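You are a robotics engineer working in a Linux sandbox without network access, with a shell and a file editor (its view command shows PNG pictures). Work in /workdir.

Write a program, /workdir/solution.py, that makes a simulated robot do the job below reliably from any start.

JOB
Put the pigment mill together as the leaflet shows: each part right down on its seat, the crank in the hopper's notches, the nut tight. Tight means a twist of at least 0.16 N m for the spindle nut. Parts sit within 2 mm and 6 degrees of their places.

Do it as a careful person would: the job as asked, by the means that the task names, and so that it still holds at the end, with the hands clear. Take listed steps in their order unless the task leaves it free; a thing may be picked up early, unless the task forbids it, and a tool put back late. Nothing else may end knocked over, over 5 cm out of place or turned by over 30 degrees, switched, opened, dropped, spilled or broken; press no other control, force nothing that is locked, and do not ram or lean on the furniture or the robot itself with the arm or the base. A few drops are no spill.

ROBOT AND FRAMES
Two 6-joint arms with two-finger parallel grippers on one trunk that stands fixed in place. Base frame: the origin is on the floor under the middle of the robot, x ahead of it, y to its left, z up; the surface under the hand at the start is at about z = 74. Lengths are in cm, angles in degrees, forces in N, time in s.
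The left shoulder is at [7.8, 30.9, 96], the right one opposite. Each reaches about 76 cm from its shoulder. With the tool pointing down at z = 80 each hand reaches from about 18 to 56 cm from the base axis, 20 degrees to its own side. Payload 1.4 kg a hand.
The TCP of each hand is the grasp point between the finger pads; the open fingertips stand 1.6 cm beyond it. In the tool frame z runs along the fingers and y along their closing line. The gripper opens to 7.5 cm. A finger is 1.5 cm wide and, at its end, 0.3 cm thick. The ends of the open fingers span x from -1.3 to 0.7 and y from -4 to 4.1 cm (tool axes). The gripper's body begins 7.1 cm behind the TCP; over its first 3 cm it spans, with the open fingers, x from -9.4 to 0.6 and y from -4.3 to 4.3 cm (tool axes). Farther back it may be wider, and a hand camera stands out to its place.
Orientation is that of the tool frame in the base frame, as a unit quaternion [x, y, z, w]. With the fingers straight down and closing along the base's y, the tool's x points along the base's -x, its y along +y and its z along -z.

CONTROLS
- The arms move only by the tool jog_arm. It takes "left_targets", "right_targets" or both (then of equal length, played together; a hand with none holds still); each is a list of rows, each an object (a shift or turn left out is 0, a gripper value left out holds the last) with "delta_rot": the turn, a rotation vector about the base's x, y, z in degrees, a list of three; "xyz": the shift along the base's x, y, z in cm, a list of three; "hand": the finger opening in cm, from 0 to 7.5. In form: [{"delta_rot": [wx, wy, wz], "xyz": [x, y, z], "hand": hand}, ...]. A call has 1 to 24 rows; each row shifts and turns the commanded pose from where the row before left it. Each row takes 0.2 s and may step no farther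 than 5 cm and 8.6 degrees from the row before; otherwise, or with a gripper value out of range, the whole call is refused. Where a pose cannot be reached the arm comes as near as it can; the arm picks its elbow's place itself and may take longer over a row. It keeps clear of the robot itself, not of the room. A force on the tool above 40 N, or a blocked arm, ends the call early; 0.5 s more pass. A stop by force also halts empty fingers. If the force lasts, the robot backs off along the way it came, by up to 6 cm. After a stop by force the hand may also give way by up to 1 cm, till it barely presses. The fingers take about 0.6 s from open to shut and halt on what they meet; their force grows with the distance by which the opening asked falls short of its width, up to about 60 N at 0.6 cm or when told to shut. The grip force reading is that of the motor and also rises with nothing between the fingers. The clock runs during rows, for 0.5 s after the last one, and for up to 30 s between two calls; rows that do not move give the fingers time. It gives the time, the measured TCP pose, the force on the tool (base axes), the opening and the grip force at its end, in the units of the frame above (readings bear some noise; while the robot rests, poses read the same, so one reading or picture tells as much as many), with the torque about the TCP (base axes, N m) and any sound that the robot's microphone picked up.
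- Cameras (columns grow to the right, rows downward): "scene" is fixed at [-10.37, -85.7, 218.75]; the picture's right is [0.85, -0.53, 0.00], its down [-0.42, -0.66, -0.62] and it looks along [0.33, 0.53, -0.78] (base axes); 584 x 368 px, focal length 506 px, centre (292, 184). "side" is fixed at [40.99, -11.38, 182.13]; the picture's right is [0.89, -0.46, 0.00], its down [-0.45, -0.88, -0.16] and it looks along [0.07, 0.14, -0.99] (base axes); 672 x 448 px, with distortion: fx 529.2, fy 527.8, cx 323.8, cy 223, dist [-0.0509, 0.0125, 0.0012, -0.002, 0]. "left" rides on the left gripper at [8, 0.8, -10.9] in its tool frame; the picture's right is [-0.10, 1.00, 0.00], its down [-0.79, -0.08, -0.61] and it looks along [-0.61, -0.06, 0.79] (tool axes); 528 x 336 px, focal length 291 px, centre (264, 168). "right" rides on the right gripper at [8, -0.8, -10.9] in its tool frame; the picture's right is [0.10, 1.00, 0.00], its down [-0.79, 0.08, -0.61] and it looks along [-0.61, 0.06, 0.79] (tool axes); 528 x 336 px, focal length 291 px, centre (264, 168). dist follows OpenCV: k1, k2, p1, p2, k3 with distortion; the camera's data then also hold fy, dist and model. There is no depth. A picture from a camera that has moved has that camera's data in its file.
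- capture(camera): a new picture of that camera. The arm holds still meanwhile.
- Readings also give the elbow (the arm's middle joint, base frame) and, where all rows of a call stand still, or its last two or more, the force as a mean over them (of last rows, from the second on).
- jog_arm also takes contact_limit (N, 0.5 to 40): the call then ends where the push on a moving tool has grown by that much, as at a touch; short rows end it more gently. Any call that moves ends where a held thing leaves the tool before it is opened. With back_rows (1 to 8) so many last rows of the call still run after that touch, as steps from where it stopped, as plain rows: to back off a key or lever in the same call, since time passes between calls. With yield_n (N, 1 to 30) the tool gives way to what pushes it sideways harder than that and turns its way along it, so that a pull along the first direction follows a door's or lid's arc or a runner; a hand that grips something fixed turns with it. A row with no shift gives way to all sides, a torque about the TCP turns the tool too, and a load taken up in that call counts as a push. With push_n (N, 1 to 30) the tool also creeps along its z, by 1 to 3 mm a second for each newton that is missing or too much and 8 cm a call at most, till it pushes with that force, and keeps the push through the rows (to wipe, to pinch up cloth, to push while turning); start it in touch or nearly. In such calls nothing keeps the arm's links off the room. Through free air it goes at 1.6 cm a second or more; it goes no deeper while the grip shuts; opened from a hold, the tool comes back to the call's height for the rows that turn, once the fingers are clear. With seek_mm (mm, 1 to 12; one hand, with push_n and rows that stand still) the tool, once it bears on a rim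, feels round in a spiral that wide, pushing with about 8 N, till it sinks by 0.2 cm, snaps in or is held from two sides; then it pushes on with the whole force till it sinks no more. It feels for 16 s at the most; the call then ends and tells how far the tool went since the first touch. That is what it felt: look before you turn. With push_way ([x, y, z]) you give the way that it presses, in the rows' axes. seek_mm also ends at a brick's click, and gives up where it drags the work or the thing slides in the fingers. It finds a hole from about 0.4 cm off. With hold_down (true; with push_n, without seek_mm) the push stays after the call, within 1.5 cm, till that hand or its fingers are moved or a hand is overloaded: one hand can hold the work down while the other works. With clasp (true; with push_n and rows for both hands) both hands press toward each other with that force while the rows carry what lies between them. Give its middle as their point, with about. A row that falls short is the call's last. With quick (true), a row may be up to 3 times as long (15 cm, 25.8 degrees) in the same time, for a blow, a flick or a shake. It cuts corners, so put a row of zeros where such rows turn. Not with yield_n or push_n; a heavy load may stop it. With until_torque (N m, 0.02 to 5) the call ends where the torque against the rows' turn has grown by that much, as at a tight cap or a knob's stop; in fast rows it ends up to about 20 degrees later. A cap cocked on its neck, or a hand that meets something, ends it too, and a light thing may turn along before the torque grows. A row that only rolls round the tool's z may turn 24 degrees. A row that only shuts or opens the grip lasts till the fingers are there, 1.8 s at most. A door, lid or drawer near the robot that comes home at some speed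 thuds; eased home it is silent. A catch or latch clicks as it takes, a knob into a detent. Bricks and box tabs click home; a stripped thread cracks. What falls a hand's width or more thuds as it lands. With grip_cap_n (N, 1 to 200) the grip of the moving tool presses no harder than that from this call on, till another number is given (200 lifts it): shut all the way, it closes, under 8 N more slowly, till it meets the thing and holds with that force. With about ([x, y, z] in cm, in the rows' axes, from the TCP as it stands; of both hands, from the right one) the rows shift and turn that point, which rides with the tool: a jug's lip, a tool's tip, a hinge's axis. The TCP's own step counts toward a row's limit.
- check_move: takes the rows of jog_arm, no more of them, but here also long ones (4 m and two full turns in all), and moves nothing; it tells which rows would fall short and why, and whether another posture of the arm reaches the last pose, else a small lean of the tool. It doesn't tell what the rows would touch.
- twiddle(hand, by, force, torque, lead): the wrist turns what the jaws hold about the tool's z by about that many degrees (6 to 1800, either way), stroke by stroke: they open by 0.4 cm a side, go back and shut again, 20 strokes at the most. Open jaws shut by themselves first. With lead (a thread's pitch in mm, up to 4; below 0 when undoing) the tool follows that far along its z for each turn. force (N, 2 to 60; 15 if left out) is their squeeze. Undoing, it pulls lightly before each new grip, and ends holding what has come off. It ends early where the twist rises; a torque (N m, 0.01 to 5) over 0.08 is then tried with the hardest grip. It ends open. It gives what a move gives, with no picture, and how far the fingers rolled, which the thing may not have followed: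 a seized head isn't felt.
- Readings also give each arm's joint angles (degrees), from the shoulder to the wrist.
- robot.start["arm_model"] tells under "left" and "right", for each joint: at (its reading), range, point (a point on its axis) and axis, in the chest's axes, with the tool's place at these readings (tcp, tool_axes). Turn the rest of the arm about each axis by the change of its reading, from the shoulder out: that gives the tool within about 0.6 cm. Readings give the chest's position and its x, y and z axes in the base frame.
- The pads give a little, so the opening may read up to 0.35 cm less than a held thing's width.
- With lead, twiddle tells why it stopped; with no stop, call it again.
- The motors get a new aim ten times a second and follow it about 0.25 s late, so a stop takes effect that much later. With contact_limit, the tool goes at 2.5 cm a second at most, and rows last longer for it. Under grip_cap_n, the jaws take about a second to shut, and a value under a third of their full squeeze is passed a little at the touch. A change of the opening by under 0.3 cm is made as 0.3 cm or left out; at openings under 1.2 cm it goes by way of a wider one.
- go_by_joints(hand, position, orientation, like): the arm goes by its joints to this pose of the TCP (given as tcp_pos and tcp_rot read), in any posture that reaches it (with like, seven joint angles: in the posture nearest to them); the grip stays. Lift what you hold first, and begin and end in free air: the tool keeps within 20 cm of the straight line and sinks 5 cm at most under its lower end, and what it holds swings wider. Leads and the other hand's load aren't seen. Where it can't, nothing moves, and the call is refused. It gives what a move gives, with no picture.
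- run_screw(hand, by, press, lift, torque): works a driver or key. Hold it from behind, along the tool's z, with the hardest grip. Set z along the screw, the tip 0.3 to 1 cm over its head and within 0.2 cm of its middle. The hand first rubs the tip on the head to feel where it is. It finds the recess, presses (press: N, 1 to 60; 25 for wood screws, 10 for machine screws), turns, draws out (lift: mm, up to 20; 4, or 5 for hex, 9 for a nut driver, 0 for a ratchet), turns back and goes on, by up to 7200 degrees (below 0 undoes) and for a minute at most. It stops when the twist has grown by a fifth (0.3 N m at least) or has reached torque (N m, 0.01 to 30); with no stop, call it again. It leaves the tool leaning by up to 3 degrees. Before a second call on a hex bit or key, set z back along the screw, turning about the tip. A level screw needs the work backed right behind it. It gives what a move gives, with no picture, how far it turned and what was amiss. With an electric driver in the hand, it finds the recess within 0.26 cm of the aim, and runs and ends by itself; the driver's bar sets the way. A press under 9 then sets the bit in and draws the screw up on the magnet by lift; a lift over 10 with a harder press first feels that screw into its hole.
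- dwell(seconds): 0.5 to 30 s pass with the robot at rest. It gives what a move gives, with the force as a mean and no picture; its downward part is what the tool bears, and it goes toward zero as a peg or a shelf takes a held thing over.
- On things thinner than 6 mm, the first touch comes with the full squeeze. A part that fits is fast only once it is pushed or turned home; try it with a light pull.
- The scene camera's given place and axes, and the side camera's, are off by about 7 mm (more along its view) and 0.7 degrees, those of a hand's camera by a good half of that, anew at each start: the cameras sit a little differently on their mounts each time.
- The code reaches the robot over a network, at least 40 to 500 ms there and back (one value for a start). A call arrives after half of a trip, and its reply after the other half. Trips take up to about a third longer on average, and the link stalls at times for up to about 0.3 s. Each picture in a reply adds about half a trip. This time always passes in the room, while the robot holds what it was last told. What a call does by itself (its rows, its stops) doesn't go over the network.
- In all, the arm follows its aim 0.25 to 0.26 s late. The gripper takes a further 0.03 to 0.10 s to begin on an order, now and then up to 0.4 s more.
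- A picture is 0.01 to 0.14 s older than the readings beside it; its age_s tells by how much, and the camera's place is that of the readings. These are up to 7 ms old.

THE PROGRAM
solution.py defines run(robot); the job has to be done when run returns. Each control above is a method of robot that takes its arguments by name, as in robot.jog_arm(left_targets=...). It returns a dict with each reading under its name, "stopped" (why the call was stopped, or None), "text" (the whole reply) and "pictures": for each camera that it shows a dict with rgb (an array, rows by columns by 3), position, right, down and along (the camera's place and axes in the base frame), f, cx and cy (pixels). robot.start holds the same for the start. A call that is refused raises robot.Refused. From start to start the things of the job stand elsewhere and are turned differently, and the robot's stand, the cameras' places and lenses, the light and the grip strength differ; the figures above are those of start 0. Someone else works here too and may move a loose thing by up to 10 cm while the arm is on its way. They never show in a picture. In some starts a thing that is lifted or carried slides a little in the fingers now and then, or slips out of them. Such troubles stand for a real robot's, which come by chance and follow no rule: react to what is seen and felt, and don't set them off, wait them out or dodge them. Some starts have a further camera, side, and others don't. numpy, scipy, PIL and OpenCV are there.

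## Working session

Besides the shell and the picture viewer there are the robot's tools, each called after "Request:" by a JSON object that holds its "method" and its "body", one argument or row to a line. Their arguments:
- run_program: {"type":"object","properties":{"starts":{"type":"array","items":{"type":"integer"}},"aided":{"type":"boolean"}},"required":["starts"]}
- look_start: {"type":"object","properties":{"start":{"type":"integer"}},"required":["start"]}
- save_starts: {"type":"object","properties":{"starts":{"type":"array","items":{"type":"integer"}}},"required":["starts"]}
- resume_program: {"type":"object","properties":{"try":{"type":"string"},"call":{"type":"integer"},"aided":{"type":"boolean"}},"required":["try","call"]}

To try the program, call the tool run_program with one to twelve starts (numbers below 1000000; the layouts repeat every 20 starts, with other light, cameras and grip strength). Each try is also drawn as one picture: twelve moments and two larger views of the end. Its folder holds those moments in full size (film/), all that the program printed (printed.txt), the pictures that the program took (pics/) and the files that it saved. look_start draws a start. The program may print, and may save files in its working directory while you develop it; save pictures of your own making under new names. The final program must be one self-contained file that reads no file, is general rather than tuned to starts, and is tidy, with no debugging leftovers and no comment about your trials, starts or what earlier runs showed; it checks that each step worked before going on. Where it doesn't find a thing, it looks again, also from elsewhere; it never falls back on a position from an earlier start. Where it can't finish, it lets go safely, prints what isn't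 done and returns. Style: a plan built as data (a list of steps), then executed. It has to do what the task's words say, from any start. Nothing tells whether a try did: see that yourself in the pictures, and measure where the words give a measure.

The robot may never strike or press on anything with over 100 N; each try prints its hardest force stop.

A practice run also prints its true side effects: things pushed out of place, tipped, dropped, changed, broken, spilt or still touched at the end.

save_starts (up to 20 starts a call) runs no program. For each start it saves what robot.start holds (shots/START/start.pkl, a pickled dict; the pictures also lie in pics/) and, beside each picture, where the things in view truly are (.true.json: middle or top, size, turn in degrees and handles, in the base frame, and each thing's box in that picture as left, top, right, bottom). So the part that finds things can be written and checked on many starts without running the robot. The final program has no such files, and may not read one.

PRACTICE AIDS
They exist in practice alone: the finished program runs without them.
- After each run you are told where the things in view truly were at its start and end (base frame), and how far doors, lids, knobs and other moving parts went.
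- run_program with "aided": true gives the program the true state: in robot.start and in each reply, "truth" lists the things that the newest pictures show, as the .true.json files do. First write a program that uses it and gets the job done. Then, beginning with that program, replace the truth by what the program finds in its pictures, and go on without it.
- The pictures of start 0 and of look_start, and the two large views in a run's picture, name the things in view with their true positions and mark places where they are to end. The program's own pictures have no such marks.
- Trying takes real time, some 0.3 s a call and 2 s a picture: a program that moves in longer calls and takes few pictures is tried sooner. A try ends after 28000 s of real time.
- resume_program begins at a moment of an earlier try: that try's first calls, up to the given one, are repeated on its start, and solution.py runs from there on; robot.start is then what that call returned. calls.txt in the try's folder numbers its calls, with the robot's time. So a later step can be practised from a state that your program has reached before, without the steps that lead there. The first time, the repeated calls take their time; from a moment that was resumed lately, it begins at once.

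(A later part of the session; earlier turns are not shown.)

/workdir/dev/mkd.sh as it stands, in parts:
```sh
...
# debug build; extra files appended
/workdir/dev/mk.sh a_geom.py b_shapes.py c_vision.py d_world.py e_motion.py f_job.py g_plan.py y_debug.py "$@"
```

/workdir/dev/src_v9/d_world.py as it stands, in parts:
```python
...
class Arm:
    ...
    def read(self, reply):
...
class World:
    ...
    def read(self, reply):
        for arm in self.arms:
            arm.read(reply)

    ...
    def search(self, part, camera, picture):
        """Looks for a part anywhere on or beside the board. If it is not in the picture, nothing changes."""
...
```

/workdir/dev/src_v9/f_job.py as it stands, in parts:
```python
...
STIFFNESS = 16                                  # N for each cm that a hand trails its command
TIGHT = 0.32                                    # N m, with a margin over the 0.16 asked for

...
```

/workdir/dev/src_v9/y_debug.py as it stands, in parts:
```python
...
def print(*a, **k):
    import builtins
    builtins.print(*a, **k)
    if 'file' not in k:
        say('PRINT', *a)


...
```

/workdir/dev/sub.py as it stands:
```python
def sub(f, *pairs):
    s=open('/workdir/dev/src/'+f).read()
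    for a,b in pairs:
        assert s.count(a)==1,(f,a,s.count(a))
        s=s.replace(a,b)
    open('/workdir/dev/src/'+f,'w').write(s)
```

```bash
cd /workdir/dev; sed -n 690,727p /tmp/k87.txt | cut -c1-260; tail -40 ../runs/033_start87/dbg.txt | cut -c1-220; cat lg.py
```

```text
690 R grip 5.2                                   [54.38, -2.13, 90.05] [-2.8, -1.3, 0.0] 5.15 mill [54.6, -2.0, 82.3] y-91 t0 cran [54.5, -2.4, 88.9] y-87 t0 spin [54.6, -2.0, 88.6] y-62 t0
691 R move [ 0.14 -0.14 -0.08] rz 5              [54.5, -2.19, 90.18] [-4.2, -1.2, 0.2] 5.15 mill [54.6, -2.0, 82.3] y-91 t0 cran [54.5, -2.4, 88.9] y-87 t0 spin [54.6, -2.0, 88.6] y-62 t0
692 R move [0 0 0] rz 0                          [54.49, -2.17, 90.18] [-3.2, -2.2, -0.1] 5.15 mill [54.6, -2.0, 82.3] y-91 t0 cran [54.5, -2.4, 88.9] y-87 t0 spin [54.6, -2.0, 88.6] y-62 t0
693 capture                                      None None None mill [54.6, -2.0, 82.3] y-91 t0 cran [54.5, -2.4, 88.9] y-87 t0 spin [54.6, -2.0, 88.6] y-62 t0
694 R move [ 0.13 -0.39 -0.1 ] rz -2             [54.36, -2.53, 89.72] [4.2, 1.1, 0.8] 5.15 mill [54.6, -2.0, 82.3] y-91 t0 cran [54.5, -2.4, 88.9] y-87 t0 spin [54.6, -2.0, 88.6] y-62 t0
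695 R move [0.15 0.14 0.25] rz -0                [54.5, -2.53, 89.74] [-3.2, -2.0, -1.0] 5.15 mill [54.6, -2.0, 82.3] y-91 t0 cran [54.5, -2.4, 88.9] y-87 t0 spin [54.6, -2.0, 88.6] y-62 t0
696 R move [0.01 0.18 0.38] rz 0                 [54.69, -2.22, 90.2] [-1.4, -0.6, -1.7] 5.15 mill [54.6, -2.0, 82.3] y-91 t0 cran [54.5, -2.4, 88.9] y-87 t0 spin [54.6, -2.0, 88.6] y-62 t0
697 R grip 0.0                                   [54.58, -2.24, 90.13] [0.7, 1.1, 0.4] 3.06 mill [54.6, -2.0, 82.3] y-91 t0 cran [54.5, -2.4, 88.9] y-87 t0 spin [54.6, -2.0, 88.6] y-62 t0
698 R move [-0.01  0.1  -0.02] rz -2             [54.51, -2.12, 90.12] [3.4, 1.7, -0.1] 3.08 mill [54.6, -2.0, 82.3] y-91 t0 cran [54.5, -2.4, 88.9] y-87 t0 spin [54.6, -2.0, 88.6] y-62 t0
699 R move [-0.    0.09  0.01] rz -1             [54.52, -2.08, 90.11] [4.8, 3.1, 1.4] 3.06 mill [54.6, -2.0, 82.3] y-91 t0 cran [54.5, -2.4, 88.9] y-87 t0 spin [54.6, -2.0, 88.6] y-62 t0
700 R move [-0.03  0.07  0.  ] rz -1             [54.51, -2.09, 90.11] [6.3, 1.8, 1.5] 3.04 mill [54.6, -2.0, 82.3] y-91 t0 cran [54.5, -2.4, 88.9] y-87 t0 spin [54.6, -2.0, 88.6] y-62 t0
701 R move [-0.01  0.01 -0.02] rz -2             [54.5, -2.08, 90.09] [-0.1, -1.0, 0.2] 3.04 mill [54.6, -2.0, 82.3] y-91 t0 cran [54.5, -2.4, 88.9] y-87 t0 spin [54.6, -2.0, 88.6] y-64 t0
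702 R move [-0.02  0.02  0.02] rz -2             [54.46, -2.05, 90.11] [5.6, 2.7, 1.4] 3.04 mill [54.6, -2.0, 82.3] y-91 t0 cran [54.5, -2.4, 88.9] y-87 t0 spin [54.6, -2.0, 88.6] y-65 t0
703 R move [-0.04  0.   -0.06] rz -2             [54.44, -2.04, 90.1] [6.4, 1.5, 1.0] 3.04 mill [54.6, -2.0, 82.3] y-91 t0 cran [54.5, -2.4, 88.9] y-87 t0 spin [54.6, -2.0, 88.6] y-67 t0
704 R move [0.09 0.08 0.08] rz -2                [54.43, -2.02, 90.11] [6.8, 2.0, -0.1] 3.04 mill [54.6, -2.0, 82.3] y-91 t0 cran [54.5, -2.4, 88.9] y-87 t0 spin [54.6, -2.0, 88.6] y-68 t0
705 R move [0.04 0.04 0.06] rz -2                [54.42, -2.01, 90.14] [5.6, 1.6, -0.5] 3.04 mill [54.6, -2.0, 82.3] y-91 t0 cran [54.5, -2.4, 88.9] y-87 t0 spin [54.6, -2.0, 88.6] y-69 t0
706 R move [-0.04 -0.   -0.02] rz -2             [54.41, -2.0, 90.14] [4.9, 1.3, -0.3] 3.04 mill [54.6, -2.0, 82.3] y-91 t0 cran [54.5, -2.4, 88.9] y-87 t0 spin [54.5, -2.0, 88.6] y-71 t0
707 R move [-0.    0.02  0.01] rz -2             [54.39, -1.99, 90.15] [5.0, 1.3, 0.1] 3.04 mill [54.6, -2.0, 82.3] y-91 t0 cran [54.5, -2.4, 88.9] y-87 t0 spin [54.5, -2.0, 88.6] y-72 t0
708 R move [-0.01  0.02 -0.  ] rz -2             [54.4, -1.98, 90.13] [-2.5, -2.6, -2.5] 3.04 mill [54.6, -2.0, 82.3] y-91 t0 cran [54.5, -2.4, 88.9] y-87 t0 spin [54.5, -2.0, 88.6] y-73 t0
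709 R move [-0.01  0.06  0.02] rz -1             [54.37, -1.97, 90.13] [-2.5, -3.9, -3.7] 3.04 mill [54.5, -2.0, 82.3] y-91 t0 cran [54.5, -2.4, 88.9] y-87 t0 spin [54.5, -2.0, 88.6] y-75 t0
710 R move [-0.05 -0.03 -0.04] rz -2             [54.35, -1.97, 90.13] [4.2, 0.6, -1.2] 3.04 mill [54.5, -2.0, 82.3] y-91 t0 cran [54.5, -2.4, 88.9] y-87 t0 spin [54.5, -2.0, 88.6] y-76 t0
711 R move [-0.17 -0.05 -0.13] rz -1             [54.31, -1.94, 90.13] [-3.8, -4.2, 0.3] 3.04 mill [54.5, -2.0, 82.3] y-91 t0 cran [54.5, -2.4, 88.9] y-88 t0 spin [54.5, -2.0, 88.6] y-77 t0
712 R move [-0.05 -0.01 -0.05] rz -2             [54.3, -1.95, 90.12] [-2.8, -4.7, 0.0] 3.04 mill [54.5, -2.0, 82.3] y-91 t0 cran [54.5, -2.4, 88.9] y-88 t0 spin [54.5, -2.0, 88.5] y-78 t0
713 R move [-0.01  0.01 -0.02] rz -1             [54.29, -1.93, 90.13] [-3.4, -5.2, -0.2] 3.04 mill [54.5, -2.0, 82.3] y-91 t0 cran [54.5, -2.4, 88.9] y-88 t0 spin [54.5, -2.0, 88.5] y-80 t0
714 R move [0.02 0.   0.09] rz -2                [54.25, -1.96, 90.15] [-3.3, -5.5, 0.3] 3.04 mill [54.5, -2.0, 82.3] y-92 t0 cran [54.5, -2.4, 88.9] y-88 t0 spin [54.5, -2.0, 88.5] y-80 t0
715 R move [-0.09  0.05 -0.04] rz -2             [54.13, -1.94, 90.13] [-2.9, -4.8, 0.5] 3.04 mill [54.4, -2.0, 82.3] y-93 t0 cran [54.4, -2.4, 88.9] y-89 t0 spin [54.4, -2.0, 88.6] y-82 t0
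716 R move [-0.1   0.04 -0.03] rz -2             [53.98, -1.88, 90.13] [-4.3, -6.5, 0.1] 3.04 mill [54.3, -2.0, 82.3] y-95 t0 cran [54.2, -2.4, 88.9] y-91 t0 spin [54.3, -2.0, 88.5] y-83 t0
717 R move [-0.16 -0.04 -0.05] rz -2             [53.88, -1.86, 90.13] [-4.1, -6.1, 0.8] 3.06 mill [54.2, -2.0, 82.3] y-96 t0 cran [54.1, -2.4, 88.9] y-92 t0 spin [54.2, -2.0, 88.5] y-84 t0
718 R move [0.12 0.18 0.37] rz 3                 [53.94, -1.95, 90.18] [4.9, 4.4, 1.1] 3.06 mill [54.2, -2.0, 82.3] y-96 t0 cran [54.1, -2.4, 88.9] y-92 t0 spin [54.2, -2.0, 88.5] y-84 t0
719 R grip 4.449999999999999                     [53.95, -1.97, 90.14] [-2.4, -1.2, -0.9] 4.44 mill [54.2, -2.0, 82.3] y-96 t0 cran [54.1, -2.4, 88.9] y-92 t0 spin [54.2, -2.0, 88.5] y-84 t0
720 R move [-0.19 -0.13  0.77] rz 0              [54.29, -1.76, 91.18] [0.5, 0.2, -2.0] 4.44 mill [54.2, -2.0, 82.3] y-96 t0 cran [54.1, -2.4, 88.9] y-92 t0 spin [54.2, -2.0, 88.5] y-84 t0
721 R move [-3.51 -0.96  4.19] rz -1             [50.6, -2.36, 95.8] [3.9, 3.0, 1.2] 4.44 mill [54.2, -2.0, 82.3] y-96 t0 cran [54.1, -2.4, 88.9] y-92 t0 spin [54.2, -2.0, 88.5] y-84 t0
722 L move [0 0 0] rz 0                          [50.53, -2.45, 95.74] [4.5, 2.8, 0.9] 4.44 mill [54.2, -2.0, 82.3] y-96 t0 cran [54.1, -2.4, 88.9] y-92 t0 spin [54.2, -2.0, 88.5] y-84 t0
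723 capture                                      None None None mill [54.2, -2.0, 82.3] y-96 t0 cran [54.1, -2.4, 88.9] y-92 t0 spin [54.2, -2.0, 88.5] y-84 t0
724 capture                                      None None None mill [54.2, -2.0, 82.3] y-96 t0 cran [54.1, -2.4, 88.9] y-92 t0 spin [54.2, -2.0, 88.5] y-84 t0
725 L grip 7.5                                   [50.51, -2.45, 95.74] [4.4, 2.3, 0.9] 4.44 mill [54.2, -2.0, 82.3] y-96 t0 cran [54.1, -2.4, 88.9] y-92 t0 spin [54.2, -2.0, 88.5] y-84 t0
726 R grip 7.5                                   [50.53, -2.46, 95.69] [0.5, 0.6, -0.4] 7.5 mill [54.2, -2.0, 82.3] y-96 t0 cran [54.1, -2.4, 88.9] y-92 t0 spin [54.2, -2.0, 88.5] y-84 t0
[ 648  896.6] CRANKERR [-1.26 -1.14] {'beds': -93.0, 'runn': -89.0, 'copp': -89.0, 'cran': -87.0, 'spin': 174.0, 'mill': -91.0, 'kit ': -90.0, 'leaf': -90.0}
[ 648  896.6] SAVED 6
[ 655  907.5] 128 right reach_in mill 0.57 runn 0.53 copp 0.51 cran 0.65 spin 0.63
[ 663  916.8] 129 right regrip_nut mill 0.54 Y:runn -89 runn 0.53 copp 0.52 cran 0.56 spin 0.56
[ 666  930.5]     swing hd -8.0 z 12.62 F [-4.2 -5.4 -0.2] T [-0.01  0.02  0.1 ] w 3.06 15.9 {'cran': -87.0, 'spin': 100.0, 'mill': -91.0}
[ 670  936.3] 130 right regrip_nut mill 0.54 Y:runn -89 runn 0.55 copp 0.53 cran 0.59 spin 0.59
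[ 673  948.3]     swing hd -7.7 z 12.598 F [-0.5 -0.5 -0.1] T [-0.09  0.01  0.1 ] w 3.12 16.9 {'cran': -87.0, 'spin': 28.0, 'mill': -91.0}
[ 677  953.8] 131 right regrip_nut mill 0.54 Y:runn -89 runn 0.53 copp 0.53 cran 0.55 spin 0.58
[ 681  966.1]     swing hd -8.4 z 12.587 F [3.1 1.9 1.3] T [-0.08  0.12  0.08] w 3.08 17.0 {'cran': -87.0, 'spin': -47.0, 'mill': -91.0}
[ 685  972.5] 132 right regrip_nut mill 0.55 Y:runn -89 runn 0.56 copp 0.55 cran 0.59 spin 0.58
[ 689  981.7]    STOPPED stopped in row 8 (right hand): the torque grew by the amount asked; the commanded pose is 
[ 689  981.7]     swing hd 43.8 z 12.572 F [-3.  -1.3 -0.6] T [ 0.05 -0.01  0.01] w 3.06 17.3 {'cran': -87.0, 'spin': -62.0, 'mill': -91.0}
[ 693  985.4] 133 right regrip_nut mill 0.55 Y:runn -88 runn 0.54 copp 0.53 cran 0.61 spin 0.56
[ 698  992.2]     swing hd 47.4 z 12.554 F [ 3.4  1.7 -0.1] T [-0.04  0.02  0.11] w 3.08 26.6 {'cran': -87.0, 'spin': -62.0, 'mill': -91.0}
[ 699  993.1]     swing hd 46.0 z 12.554 F [4.8 3.1 1.4] T [-0.07  0.    0.09] w 3.06 26.2 {'cran': -87.0, 'spin': -62.0, 'mill': -91.0}
[ 700  994.1]     swing hd 44.7 z 12.554 F [6.3 1.8 1.5] T [-0.08  0.06  0.24] w 3.04 26.2 {'cran': -87.0, 'spin': -62.0, 'mill': -91.0}
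[ 701  995.2]     swing hd 43.1 z 12.554 F [-0.1 -1.   0.2] T [0.04 0.11 0.25] w 3.04 28.4 {'cran': -87.0, 'spin': -64.0, 'mill': -91.0}
[ 702  996.1]     swing hd 41.5 z 12.554 F [5.6 2.7 1.4] T [0.05 0.18 0.29] w 3.04 28.6 {'cran': -87.0, 'spin': -65.0, 'mill': -91.0}
[ 703  997.0]     swing hd 39.8 z 12.554 F [6.4 1.5 1. ] T [0.05 0.22 0.26] w 3.04 28.9 {'cran': -87.0, 'spin': -67.0, 'mill': -91.0}
[ 704  998.0]     swing hd 38.2 z 12.554 F [ 6.8  2.  -0.1] T [0.08 0.2  0.29] w 3.04 28.5 {'cran': -87.0, 'spin': -68.0, 'mill': -91.0}
[ 705  998.9]     swing hd 36.8 z 12.554 F [ 5.6  1.6 -0.5] T [0.19 0.16 0.32] w 3.04 28.4 {'cran': -87.0, 'spin': -69.0, 'mill': -91.0}
[ 706  999.8]     swing hd 35.2 z 12.554 F [ 4.9  1.3 -0.3] T [0.15 0.19 0.31] w 3.04 28.6 {'cran': -87.0, 'spin': -71.0, 'mill': -91.0}
[ 707 1000.7]     swing hd 33.8 z 12.554 F [5.  1.3 0.1] T [0.14 0.17 0.3 ] w 3.04 28.9 {'cran': -87.0, 'spin': -72.0, 'mill': -91.0}
[ 708 1001.6]     swing hd 32.3 z 12.554 F [-2.5 -2.6 -2.5] T [0.2  0.05 0.32] w 3.04 28.5 {'cran': -87.0, 'spin': -73.0, 'mill': -91.0}
[ 709 1002.5]     swing hd 30.9 z 12.554 F [-2.5 -3.9 -3.7] T [0.14 0.   0.33] w 3.04 28.3 {'cran': -87.0, 'spin': -75.0, 'mill': -91.0}
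[ 710 1003.4]     swing hd 29.5 z 12.554 F [ 4.2  0.6 -1.2] T [0.09 0.14 0.36] w 3.04 28.4 {'cran': -87.0, 'spin': -76.0, 'mill': -91.0}
[ 711 1004.3]     swing hd 28.1 z 12.554 F [-3.8 -4.2  0.3] T [0.16 0.08 0.34] w 3.04 28.5 {'cran': -88.0, 'spin': -77.0, 'mill': -91.0}
[ 712 1005.2]     swing hd 26.8 z 12.554 F [-2.8 -4.7  0. ] T [0.03 0.06 0.34] w 3.04 28.6 {'cran': -88.0, 'spin': -78.0, 'mill': -91.0}
[ 713 1006.1]     swing hd 25.1 z 12.554 F [-3.4 -5.2 -0.2] T [ 0.17 -0.01  0.34] w 3.04 28.8 {'cran': -88.0, 'spin': -80.0, 'mill': -91.0}
[ 714 1007.0]     swing hd 23.7 z 12.554 F [-3.3 -5.5  0.3] T [ 0.18 -0.02  0.41] w 3.04 29.0 {'cran': -88.0, 'spin': -80.0, 'mill': -92.0}
[ 715 1007.9]     swing hd 22.1 z 12.554 F [-2.9 -4.8  0.5] T [0.23 0.03 0.4 ] w 3.04 29.2 {'cran': -89.0, 'spin': -82.0, 'mill': -93.0}
[ 716 1008.8]     swing hd 20.2 z 12.554 F [-4.3 -6.5  0.1] T [0.3  0.04 0.41] w 3.04 29.3 {'cran': -91.0, 'spin': -83.0, 'mill': -95.0}
[ 717 1009.7]     swing hd 18.6 z 12.554 F [-4.1 -6.1  0.8] T [0.29 0.08 0.45] w 3.06 29.7 {'cran': -92.0, 'spin': -84.0, 'mill': -96.0}
[ 718 1010.7]     swing hd 18.7 z 12.554 F [4.9 4.4 1.1] T [-0.02  0.11  0.04] w 3.06 29.8 {'cran': -92.0, 'spin': -84.0, 'mill': -96.0}
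[ 718 1010.7] SNUG True idle 0.09
[ 721 1015.1] SAVED 7
[ 723 1016.1] 134 left inspect mill 0.59/0.67 beds 0.59 runn 0.53 copp 0.47 cran 0.47 spin 0.38
[ 724 1016.1] 135 right inspect mill 0.51/0.58 runn 0.56 copp 0.58 cran 0.68 spin 0.57
[ 724 1016.1] SAVED 8
[ 724 1016.1] PRINT The mill is put together.
import sys,pickle,glob,numpy as np
def log(run):
    d=glob.glob(f'/workdir/runs/{run}')[0]
    return pickle.load(open(d+'/log.pkl','rb'))
def tr(r,name):
    for t in r.get('truth') or []:
        if t['name']==name: return t
def kind(n,kw):
    if n!='jog_arm': return n
    rows=kw.get('left_targets') or kw.get('right_targets')
    h='L' if 'left_targets' in kw else 'R'
    if 'hand' in rows[0]: return f"{h} grip {rows[0]['hand']}"
    rot=sum(np.array(r.get('delta_rot',[0,0,0])) for r in rows); x=sum(np.array(r.get('xyz',[0,0,0])) for r in rows)
    return f"{h} move {np.round(x,2)} rz {rot[2]:.0f}"
if __name__=='__main__':
  for s in sys.argv[2:]:
    st,L=log(f'{sys.argv[1]}_start{s}'); last=None; print('start',s)
    for i,(n,kw,r) in enumerate(L):
        c,nu=tr(r,'crank'),tr(r,'spindle nut')
        if c and nu and nu['foot_top_z'][0]<88.6 and nu['foot_top_z'][0]>87:
            if last is not None and abs(c['yaw']-last)>=3: print('  ',i+1,kind(n,kw),'crank',last,'->',c['yaw'],'tilt',c['tilt'],'nut',nu['foot_top_z'][0],nu['yaw'],r.get('stopped') and 'STOP')
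            last=c['yaw']
```

```bash
cd /workdir/dev; cat > sn2.py <<'E'
import re,glob,sys,ast,numpy as np
seqs=[]
for f in sorted(glob.glob('/workdir/runs/0[23]*/dbg.txt')):
    L=open(f).read().splitlines()
    for i,l in enumerate(L):
        m=re.search(r'SNUG (\w+) idle ([-\d.]+)',l)
        if not m: continue
        idle=float(m.group(2)); rows=[]; j=i-1
        while j>=0 and 'swing hd' in L[j]:
            mm=re.search(r'T \[([^\]]*)\].*(\{.*\})',L[j])
            if mm:
                d=ast.literal_eval(mm.group(2))
                if 'spin' in d and 'mill' in d: rows.append((float(mm.group(1).split()[2])-idle,d['spin'],d['mill']))
            j-=1
        rows=rows[::-1][:-1]
        if len(rows)>2: seqs.append((f.split('/')[-2],m.group(1),np.array(rows)))
print(len(seqs))
def stop(t,rule):
    for k in range(len(t)):
        if rule(t[:k+1]): return k
    return len(t)-1
rules={'0.32':lambda t:t[-1]>=0.32,'0.30':lambda t:t[-1]>=0.30,'0.28':lambda t:t[-1]>=0.28,
 'm3 .24':lambda t:len(t)>2 and np.mean(t[-3:])>=0.24,'m3 .26':lambda t:len(t)>2 and np.mean(t[-3:])>=0.26,'m3 .25':lambda t:len(t)>2 and np.mean(t[-3:])>=0.25,'m3 .28':lambda t:len(t)>2 and np.mean(t[-3:])>=0.28}
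for name,rule in rules.items():
    A=[];M=[]
    for n,ok,r in seqs:
        if ok!='True': continue
        k=stop(r[:,0],rule); A.append(r[k,1]-(r[k,2]+90)); M.append(r[k,2]-r[0,2])
    A=np.array(A);M=np.array(M)
    print(name,'nut',np.percentile(A,[0,5,25,50,75,95,100]),'mill',np.sort(M)[:8])
allr=np.vstack([r for n,ok,r in seqs]); a=allr[:,1]-(allr[:,2]+90)
for lo in range(-90,-40,4):
    s=(a>=lo)&(a<lo+4)
    if s.sum(): print(lo,lo+4,s.sum(),np.percentile(allr[s,0],[5,50,95]).round(2))
E
python3 sn2.py
```

```text
23
0.32 nut [-85.  -83.8 -81.  -80.  -79.  -75.1 -74. ] mill [-5. -2. -1. -1. -1. -1. -1. -1.]
0.30 nut [-84.  -81.  -80.  -79.  -77.  -71.2 -70. ] mill [-1. -1. -1. -1. -1. -1. -1. -1.]
0.28 nut [-84.  -80.9 -78.5 -77.  -75.  -70.3 -69. ] mill [-1. -1. -1. -1. -1. -1. -1. -1.]
m3 .24 nut [-80.  -79.6 -75.  -74.  -72.  -70.1 -69. ] mill [-1. -1. -1. -1. -1. -1. -1.  0.]
m3 .26 nut [-84.  -80.9 -78.  -77.  -74.5 -71.  -70. ] mill [-1. -1. -1. -1. -1. -1. -1. -1.]
m3 .25 nut [-83. -80. -76. -75. -73. -71. -70.] mill [-1. -1. -1. -1. -1. -1. -1. -1.]
m3 .28 nut [-84.  -82.8 -80.  -79.  -77.5 -75.1 -71. ] mill [-2. -1. -1. -1. -1. -1. -1. -1.]
-86 -82 6 [0.25 0.3  0.38]
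-82 -78 38 [0.25 0.31 0.41]
-78 -74 67 [0.22 0.28 0.32]
-74 -70 81 [0.16 0.25 0.3 ]
-70 -66 104 [-0.01  0.17  0.26]
-66 -62 67 [0.01 0.12 0.2 ]
-62 -58 10 [0.   0.09 0.17]
-58 -54 2 [0.12 0.13 0.14]
```

```bash
cd /workdir/dev; python3 - <<'E'
from sub import sub
sub('f_job.py',("TIGHT = 0.32                                    #","TIGHT = 0.30                                    #"))
import re
for f in ('a_geom.py','b_shapes.py','c_vision.py','d_world.py','e_motion.py','f_job.py','g_plan.py'):
    s=open('src/'+f).read()
    print(f,repr(s[:12]),repr(s[-12:]))
E
cat mkd.sh
```

```text
a_geom.py '"""Puts the ' '0, -1.0])\n\n\n'
b_shapes.py '# ----------' '0, n=10)))\n\n'
c_vision.py '\n# ---------' 'turn found\n\n'
d_world.py '\n# ---------' 'return True\n'
e_motion.py '\n# ---------' 'elf.name])\n\n'
f_job.py '\n\n# --------' 'trouble}.")\n'
g_plan.py '\n\n# --------' '.withdraw()\n'
#!/bin/bash
# debug build; extra files appended
/workdir/dev/mk.sh a_geom.py b_shapes.py c_vision.py d_world.py e_motion.py f_job.py g_plan.py y_debug.py "$@"
```

```bash
cd /workdir/dev; python3 - <<'E'
fs=('a_geom.py','b_shapes.py','c_vision.py','d_world.py','e_motion.py','f_job.py','g_plan.py')
for f in fs:
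    s=open('src/'+f).read().strip('\n')+'\n'
    if f!=fs[0]: s='\n\n'+s
    open('src/'+f,'w').write(s)
E
./mk.sh a_geom.py b_shapes.py c_vision.py d_world.py e_motion.py f_job.py g_plan.py
cd /workdir; python3 - <<'E'
import ast,re
src=open('solution.py').read()
t=ast.parse(src)
names=set()
for n in ast.walk(t):
    if isinstance(n,(ast.FunctionDef,ast.ClassDef)): names.add(n.name)
    if isinstance(n,ast.Name) and isinstance(n.ctx,ast.Store): names.add(n.id)
    if isinstance(n,ast.Attribute) and isinstance(n.ctx,ast.Store): names.add(n.attr)
    if isinstance(n,ast.arg): names.add(n.arg)
    if isinstance(n,(ast.Import,ast.ImportFrom)):
        for a in n.names: names.add((a.asname or a.name).split('.')[0])
print('once:',[n for n in sorted(names) if len(re.findall(r'\b'+re.escape(n)+r'\b',src))<2])
print('long:',[i+1 for i,l in enumerate(src.splitlines()) if len(l)>120])
print('triple blank:',len(re.findall(r'\n\n\n\n',src)), 'open(' in src, 'truth' in src)
# unused locals per function
for fn in ast.walk(t):
    if isinstance(fn,ast.FunctionDef):
        st={n.id for n in ast.walk(fn) if isinstance(n,ast.Name) and isinstance(n.ctx,ast.Store)}|{a.arg for a in fn.args.args}
        ld={n.id for n in ast.walk(fn) if isinstance(n,ast.Name) and isinstance(n.ctx,ast.Load)}
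        u=st-ld-{'_','self'}
        if u: print(fn.name,u)
E
cp -r dev/src dev/src_v10; cp solution.py dev/clean_v10.py
```

```text
1666 solution.py
once: []
long: []
triple blank: 0 False False
silhouette {'eye', 'hollow'}
silhouette {'eye', 'hollow'}
```

Request:
{"method": "run_program", "body": {
  "starts": [200,201,202,203,204,205,206,207,208,209,210,211]
}}

```text
start 200: the program ran to its end; ended at 1085 s after 782 calls; force stops 0; side effects: none; picture: runs/034_start200/film.png
truly, at the start (base frame, cm): bedstone middle [52.0, 15.0, 76.3], turned -70.0 degrees; runner stone middle [52.0, -18.5, 76.8], turned -55.0 degrees; copper hopper middle [52.8, 25.5, 77.0], turned -30.0 degrees; crank middle [59.8, -29.0, 78.1], turned -90.0 degrees; spindle nut middle [51.4, -29.0, 76.0], turned -90.0 degrees
truly, at the end (base frame, cm): bedstone middle [54.5, -2.0, 80.9], turned -88.0 degrees; runner stone middle [54.6, -2.0, 83.4], turned -91.0 degrees; copper hopper middle [54.6, -2.0, 85.8], turned -91.0 degrees; crank middle [54.5, -2.4, 88.9], turned -90.0 degrees; spindle nut middle [54.5, -2.0, 88.5], turned -78.0 degrees; mill base middle [54.5, -2.0, 82.3], turned -90.0 degrees; kit board middle [57.8, -2.0, 75.0], turned -90.0 degrees
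Trouble with the bedstone: the left hand was stopped: stopped in row 4 (left hand): the held thing left the tool; the commanded pose is now the measured one.
Trouble with the copper hopper: the left hand was stopped: stopped in row 3 (left hand): the held thing left the tool; the commanded pose is now the measured one.
Trouble with the crank: the crank is not in the right hand.
The mill is put together.

start 201: the program ran to its end; ended at 914 s after 687 calls; force stops 0; side effects: none; picture: runs/034_start201/film.png
truly, at the start (base frame, cm): bedstone middle [52.0, 15.0, 76.3], turned -70.0 degrees; runner stone middle [52.0, -18.5, 76.8], turned -55.0 degrees; copper hopper middle [52.8, 25.5, 77.0], turned -30.0 degrees; crank middle [59.8, -29.0, 78.1], turned -90.0 degrees; spindle nut middle [51.4, -29.0, 76.0], turned -90.0 degrees; mill base middle [54.4, -2.0, 82.3], turned -90.0 degrees; kit board middle [57.8, -2.0, 75.0], turned -90.0 degrees
truly, at the end (base frame, cm): bedstone middle [54.5, -1.9, 80.9], turned -91.0 degrees; runner stone middle [54.6, -1.9, 83.4], turned -91.0 degrees; copper hopper middle [54.6, -2.0, 85.8], turned -90.0 degrees; crank middle [54.6, -2.4, 88.9], turned -89.0 degrees; spindle nut middle [54.5, -1.9, 88.5], turned -80.0 degrees; mill base middle [54.5, -1.9, 82.3], turned -91.0 degrees; kit board middle [57.8, -2.0, 75.0], turned -90.0 degrees
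The mill is put together.

start 202: the program ran to its end; ended at 841 s after 668 calls; force stops 0; side effects: none; picture: runs/034_start202/film.png
truly, at the start (base frame, cm): bedstone middle [52.0, 15.0, 76.3], turned -70.0 degrees; runner stone middle [52.0, -18.5, 76.8], turned -55.0 degrees; copper hopper middle [52.8, 25.5, 77.0], turned -30.0 degrees; crank middle [59.8, -29.0, 78.1], turned -90.0 degrees; spindle nut middle [51.4, -29.0, 76.0], turned -90.0 degrees
truly, at the end (base frame, cm): bedstone middle [54.5, -2.0, 80.9], turned -88.0 degrees; runner stone middle [54.5, -1.9, 83.4], turned -89.0 degrees; copper hopper middle [54.6, -2.0, 85.8], turned -88.0 degrees; crank middle [54.5, -2.4, 88.9], turned -88.0 degrees; spindle nut middle [54.5, -1.9, 88.5], turned -79.0 degrees; mill base middle [54.5, -1.9, 82.3], turned -91.0 degrees; kit board middle [57.8, -2.0, 75.0], turned -90.0 degrees
The mill is put together.

start 203: the program ran to its end; ended at 903 s after 681 calls; force stops 0; side effects: none; picture: runs/034_start203/film.png
truly, at the start (base frame, cm): bedstone middle [52.0, 15.0, 76.3], turned -70.0 degrees; runner stone middle [52.0, -18.5, 76.8], turned -55.0 degrees; copper hopper middle [52.8, 25.5, 77.0], turned -30.0 degrees; crank middle [59.8, -29.0, 78.1], turned -90.0 degrees; spindle nut middle [51.4, -29.0, 76.0], turned -90.0 degrees
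truly, at the end (base frame, cm): bedstone middle [54.5, -2.0, 80.9], turned -91.0 degrees; runner stone middle [54.5, -1.9, 83.4], turned -90.0 degrees; copper hopper middle [54.5, -1.9, 85.8], turned -91.0 degrees; crank middle [54.5, -2.4, 88.9], turned -91.0 degrees; spindle nut middle [54.5, -1.9, 88.6], turned -75.0 degrees; mill base middle [54.5, -1.9, 82.3], turned -91.0 degrees; kit board middle [57.8, -2.0, 75.0], turned -90.0 degrees
The mill is put together.

start 204: the program ran to its end; ended at 857 s after 691 calls; force stops 0; side effects: none; picture: runs/034_start204/film.png
truly, at the start (base frame, cm): bedstone middle [52.0, 15.0, 76.3], turned -70.0 degrees; runner stone middle [52.0, -18.5, 76.8], turned -55.0 degrees; copper hopper middle [52.8, 25.5, 77.0], turned -30.0 degrees; crank middle [59.8, -29.0, 78.1], turned -90.0 degrees; spindle nut middle [51.4, -29.0, 76.0], turned -90.0 degrees
truly, at the end (base frame, cm): bedstone middle [54.5, -1.9, 80.9], turned -88.0 degrees; runner stone middle [54.5, -1.9, 83.4], turned -90.0 degrees; copper hopper middle [54.6, -2.0, 85.8], turned -90.0 degrees; crank middle [54.5, -2.4, 88.9], turned -90.0 degrees; spindle nut middle [54.5, -1.9, 88.5], turned -81.0 degrees; mill base middle [54.5, -1.9, 82.3], turned -90.0 degrees; kit board middle [57.8, -2.0, 75.0], turned -90.0 degrees
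The mill is put together.

start 205: the program ran to its end; ended at 888 s after 674 calls; force stops 0; side effects: none; picture: runs/034_start205/film.png
truly, at the start (base frame, cm): bedstone middle [52.0, 15.0, 76.3], turned -70.0 degrees; runner stone middle [52.0, -18.5, 76.8], turned -55.0 degrees; copper hopper middle [52.8, 25.5, 77.0], turned -30.0 degrees; crank middle [59.8, -29.0, 78.1], turned -90.0 degrees; spindle nut middle [51.4, -29.0, 76.0], turned -90.0 degrees
truly, at the end (base frame, cm): bedstone middle [54.5, -2.0, 80.9], turned -91.0 degrees; runner stone middle [54.5, -2.0, 83.4], turned -90.0 degrees; copper hopper middle [54.5, -2.0, 85.8], turned -90.0 degrees; crank middle [54.5, -2.4, 88.9], turned -89.0 degrees; spindle nut middle [54.5, -1.9, 88.5], turned -81.0 degrees; mill base middle [54.5, -1.9, 82.3], turned -91.0 degrees; kit board middle [57.8, -2.0, 75.0], turned -90.0 degrees
The mill is put together.

start 206: the program ran to its end; ended at 880 s after 688 calls; force stops 0; side effects: none; picture: runs/034_start206/film.png
truly, at the start (base frame, cm): bedstone middle [52.0, 15.0, 76.3], turned -70.0 degrees; runner stone middle [52.0, -18.5, 76.8], turned -55.0 degrees; copper hopper middle [52.8, 25.5, 77.0], turned -30.0 degrees; crank middle [59.8, -29.0, 78.1], turned -90.0 degrees; spindle nut middle [51.4, -29.0, 76.0], turned -90.0 degrees
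truly, at the end (base frame, cm): bedstone middle [54.5, -2.0, 80.9], turned -91.0 degrees; runner stone middle [54.5, -2.0, 83.4], turned -90.0 degrees; copper hopper middle [54.5, -2.0, 85.8], turned -90.0 degrees; crank middle [54.5, -2.4, 88.9], turned -90.0 degrees; spindle nut middle [54.5, -2.0, 88.5], turned -69.0 degrees; mill base middle [54.5, -2.0, 82.3], turned -91.0 degrees; kit board middle [57.8, -2.0, 75.0], turned -90.0 degrees
The mill is put together.

start 207: the program ran to its end; ended at 990 s after 758 calls; force stops 0; side effects: none; picture: runs/034_start207/film.png
truly, at the start (base frame, cm): bedstone middle [52.0, 15.0, 76.3], turned -70.0 degrees; runner stone middle [52.0, -18.5, 76.8], turned -55.0 degrees; copper hopper middle [52.8, 25.5, 77.0], turned -30.0 degrees; crank middle [59.8, -29.0, 78.1], turned -90.0 degrees; spindle nut middle [51.4, -29.0, 76.0], turned -90.0 degrees
truly, at the end (base frame, cm): bedstone middle [54.5, -2.0, 80.9], turned -92.0 degrees; runner stone middle [54.5, -2.0, 83.4], turned -92.0 degrees; copper hopper middle [54.5, -2.0, 85.8], turned -89.0 degrees; crank middle [54.5, -2.5, 88.9], turned -91.0 degrees; spindle nut middle [54.5, -2.0, 88.5], turned -80.0 degrees; mill base middle [54.5, -2.0, 82.3], turned -91.0 degrees; kit board middle [57.8, -2.0, 75.0], turned -90.0 degrees
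The mill is put together.

start 208: the program ran to its end; ended at 944 s after 713 calls; force stops 0; side effects: none; picture: runs/034_start208/film.png
truly, at the start (base frame, cm): bedstone middle [52.0, 15.0, 76.3], turned -70.0 degrees; runner stone middle [52.0, -18.5, 76.8], turned -55.0 degrees; copper hopper middle [52.8, 25.5, 77.0], turned -30.0 degrees; crank middle [59.8, -29.0, 78.1], turned -90.0 degrees; spindle nut middle [51.4, -29.0, 76.0], turned -90.0 degrees
truly, at the end (base frame, cm): bedstone middle [54.4, -2.0, 80.9], turned -92.0 degrees; runner stone middle [54.5, -2.0, 83.4], turned -89.0 degrees; copper hopper middle [54.5, -2.0, 85.8], turned -89.0 degrees; crank middle [54.4, -2.4, 88.9], turned -89.0 degrees; spindle nut middle [54.4, -2.0, 88.5], turned -79.0 degrees; mill base middle [54.4, -2.0, 82.3], turned -91.0 degrees; kit board middle [57.8, -2.0, 75.0], turned -90.0 degrees
The mill is put together.

start 209: the program ran to its end; ended at 1063 s after 797 calls; force stops 0; side effects: none; picture: runs/034_start209/film.png
truly, at the start (base frame, cm): bedstone middle [52.0, 15.0, 76.3], turned -70.0 degrees; runner stone middle [52.0, -18.5, 76.8], turned -55.0 degrees; copper hopper middle [52.8, 25.5, 77.0], turned -30.0 degrees; crank middle [59.8, -29.0, 78.1], turned -90.0 degrees; spindle nut middle [51.4, -29.0, 76.0], turned -90.0 degrees
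truly, at the end (base frame, cm): bedstone middle [54.7, -1.9, 80.9], turned -90.0 degrees; runner stone middle [54.6, -1.9, 83.4], turned -90.0 degrees; copper hopper middle [54.6, -1.9, 85.8], turned -90.0 degrees; crank middle [54.6, -2.4, 88.9], turned -89.0 degrees; spindle nut middle [54.7, -1.9, 88.5], turned -80.0 degrees; mill base middle [54.7, -1.9, 82.3], turned -91.0 degrees; kit board middle [57.8, -2.0, 75.0], turned -90.0 degrees
Trouble with the spindle nut: the right hand was stopped: stopped in row 3 (right hand): the held thing left the tool; the commanded pose is now the measured one.
The mill is put together.

start 210: the program ran to its end; ended at 939 s after 708 calls; force stops 0; side effects: none; picture: runs/034_start210/film.png
truly, at the start (base frame, cm): bedstone middle [52.0, 15.0, 76.3], turned -70.0 degrees; runner stone middle [52.0, -18.5, 76.8], turned -55.0 degrees; copper hopper middle [52.8, 25.5, 77.0], turned -30.0 degrees; crank middle [59.8, -29.0, 78.1], turned -90.0 degrees; spindle nut middle [51.4, -29.0, 76.0], turned -90.0 degrees
truly, at the end (base frame, cm): bedstone middle [54.6, -2.0, 80.9], turned -94.0 degrees; runner stone middle [54.7, -2.0, 83.4], turned -91.0 degrees; copper hopper middle [54.7, -2.0, 85.8], turned -91.0 degrees; crank middle [54.6, -2.5, 88.9], turned -91.0 degrees; spindle nut middle [54.6, -2.0, 88.5], turned -83.0 degrees; mill base middle [54.6, -2.0, 82.3], turned -91.0 degrees; kit board middle [57.8, -2.0, 75.0], turned -90.0 degrees
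Trouble with the spindle nut: the right hand was stopped: stopped in row 3 (right hand): the held thing left the tool; the commanded pose is now the measured one.
The mill is put together.

start 211: the program ran to its end; ended at 830 s after 633 calls; force stops 0; side effects: none; picture: runs/034_start211/film.png
truly, at the start (base frame, cm): bedstone middle [52.0, 15.0, 76.3], turned -70.0 degrees; runner stone middle [52.0, -18.5, 76.8], turned -55.0 degrees; copper hopper middle [52.8, 25.5, 77.0], turned -30.0 degrees; crank middle [59.8, -29.0, 78.1], turned -90.0 degrees; spindle nut middle [51.4, -29.0, 76.0], turned -90.0 degrees
truly, at the end (base frame, cm): bedstone middle [54.6, -2.0, 80.9], turned -90.0 degrees; runner stone middle [54.6, -1.9, 83.4], turned -91.0 degrees; copper hopper middle [54.5, -1.9, 85.8], turned -91.0 degrees; crank middle [54.6, -2.4, 88.9], turned -90.0 degrees; spindle nut middle [54.5, -1.9, 88.5], turned -77.0 degrees; mill base middle [54.5, -1.9, 82.3], turned -91.0 degrees; kit board middle [57.8, -2.0, 75.0], turned -90.0 degrees
The mill is put together.
```

View /workdir/runs/034_start200/film.png

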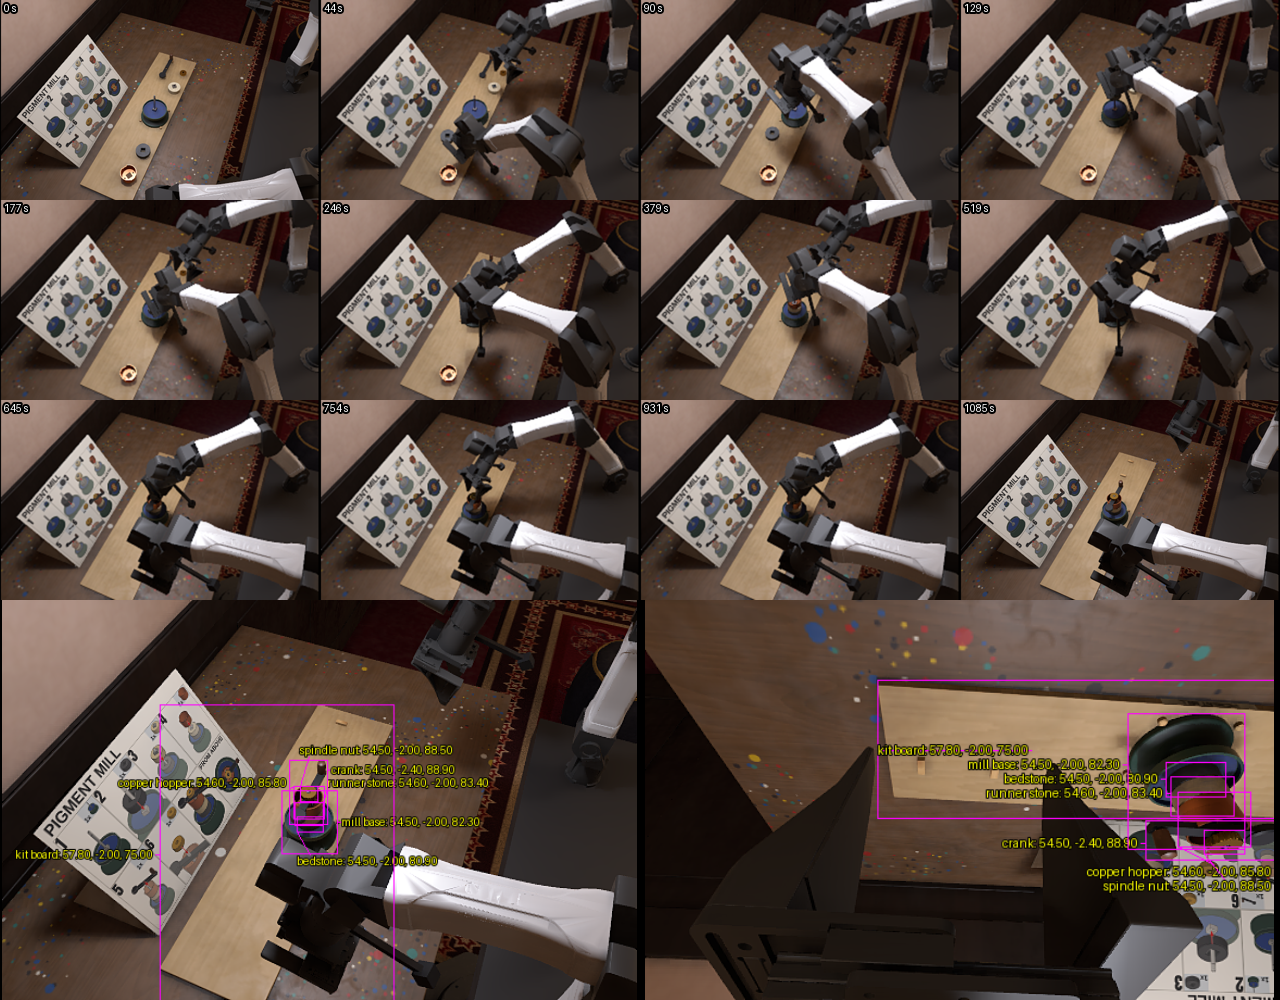

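```bash
cd /workdir/dev; ls ../runs/034_start206; tail -32 ../runs/034_start206/calls.txt | cut -c1-250
```

```text
calls.txt
film
film.png
pics
printed.txt
solution.py
657 842.9 s capture
658 844.9 s jog_arm
659 845.8 s jog_arm
660 846.6 s jog_arm
661 849.0 s jog_arm
662 851.9 s jog_arm
663 853.1 s jog_arm
664 854.6 s jog_arm
665 855.4 s jog_arm
666 855.5 s capture
667 857.4 s jog_arm
668 858.2 s jog_arm
669 860.2 s jog_arm
670 861.1 s jog_arm
671 861.9 s jog_arm
672 862.7 s jog_arm
673 863.5 s jog_arm
674 864.3 s jog_arm
675 865.2 s jog_arm
676 866.0 s jog_arm
677 866.8 s jog_arm
678 867.7 s jog_arm
679 868.6 s jog_arm
680 869.8 s jog_arm
681 870.9 s jog_arm
682 872.5 s jog_arm
683 873.3 s jog_arm
684 873.5 s capture
685 874.2 s capture
686 875.7 s jog_arm
687 876.9 s jog_arm
688 880.0 s jog_arm
```

```bash
cd /workdir; cat > solution.py <<'E'
import numpy as np
from scipy.spatial.transform import Rotation
def run(robot):
    def show(tag, r):
        t = {x['name'][:4]: x for x in r.get('truth') or []}
        print(tag, r['right_wrist_torque'], r['right_wrist_force'], r['right_grip_width'],
              {k: t[k]['yaw'] for k in ('spin', 'mill') if k in t})
    r = robot.start
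    show('start', r)
    def step(a):
        R = Rotation.from_quat(r['right_tcp_rot']).as_matrix()
        return robot.jog_arm(right_targets=[{"delta_rot": [0, 0, a]}], about=(R @ [0.45, 0, 1.5]).tolist())
    for k in range(5):
        r = step(-1.0); show('on', r)
    r = step(1.5); show('back', r)
    r = robot.jog_arm(right_targets=[{"hand": 5.2}, {}]); show('open', r)
    for k in range(8):
        r = step(-1.0); show('idle', r)
E
```

```text
(no output)
```

Request:
{"method": "resume_program", "body": {
  "try": "034_start206",
  "call": 679,
  "aided": true
}}

```text
start 206: the program ran to its end; ended at 881 s after 15 calls; force stops 0; side effects: none; picture: runs/035_start206/film.png
truly, at the start (base frame, cm): bedstone middle [52.0, 15.0, 76.3], turned -70.0 degrees; runner stone middle [52.0, -18.5, 76.8], turned -55.0 degrees; copper hopper middle [52.8, 25.5, 77.0], turned -30.0 degrees; crank middle [59.8, -29.0, 78.1], turned -90.0 degrees; spindle nut middle [51.4, -29.0, 76.0], turned -90.0 degrees
truly, at the end (base frame, cm): bedstone middle [54.5, -2.0, 80.9], turned -91.0 degrees; runner stone middle [54.5, -2.0, 83.4], turned -91.0 degrees; copper hopper middle [54.5, -2.0, 85.8], turned -91.0 degrees; crank middle [54.5, -2.4, 88.9], turned -90.0 degrees; spindle nut middle [54.4, -2.0, 88.5], turned -71.0 degrees; mill base middle [54.4, -2.0, 82.3], turned -91.0 degrees; kit board middle [57.8, -2.0, 75.0], turned -90.0 degrees; leaflet middle [83.9, 7.6, 87.3], turned -84.0 degrees
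start [0.21, -0.12, -0.05] [-2.8, -1.0, -0.2] 3.02 {'spin': -69.0, 'mill': -91.0}
on [0.25, -0.11, 0.01] [-5.0, -3.5, 0.3] 3.02 {'spin': -69.0, 'mill': -91.0}
on [0.08, 0.28, 0.22] [6.1, 1.1, 1.1] 3.02 {'spin': -69.0, 'mill': -91.0}
on [0.37, 0.04, 0.36] [-2.6, -5.1, -0.4] 3.02 {'spin': -69.0, 'mill': -91.0}
on [0.27, -0.04, 0.33] [-3.1, -3.6, -0.5] 3.02 {'spin': -70.0, 'mill': -91.0}
on [0.1, 0.19, 0.37] [5.5, 0.4, 2.0] 3.02 {'spin': -71.0, 'mill': -91.0}
back [0.17, 0.22, 0.25] [4.9, 1.8, 0.9] 3.02 {'spin': -71.0, 'mill': -91.0}
open [-0.03, 0.04, -0.02] [5.2, 1.8, 0.3] 5.22 {'spin': -71.0, 'mill': -91.0}
idle [-0.03, 0.05, 0.05] [5.5, 2.4, -0.7] 5.22 {'spin': -71.0, 'mill': -91.0}
idle [-0.03, 0.04, 0.04] [-1.7, -1.5, -1.7] 5.22 {'spin': -71.0, 'mill': -91.0}
idle [-0.02, 0.04, 0.03] [4.4, 1.4, 0.7] 5.22 {'spin': -71.0, 'mill': -91.0}
idle [0.0, 0.03, 0.07] [3.7, 1.9, 0.2] 5.22 {'spin': -71.0, 'mill': -91.0}
idle [-0.04, 0.05, 0.08] [4.1, 1.6, 0.4] 5.22 {'spin': -71.0, 'mill': -91.0}
idle [-0.01, 0.05, 0.08] [2.7, 1.4, -0.1] 5.22 {'spin': -71.0, 'mill': -91.0}
idle [-0.02, 0.03, 0.01] [3.1, 1.2, 0.5] 5.22 {'spin': -71.0, 'mill': -91.0}
idle [0.02, 0.02, 0.06] [2.1, 0.7, -0.1] 5.22 {'spin': -71.0, 'mill': -91.0}
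```

```bash
cd /workdir; cp dev/clean_v10.py solution.py; cmp solution.py runs/034_start206/solution.py && echo restored
```

```text
restored
```

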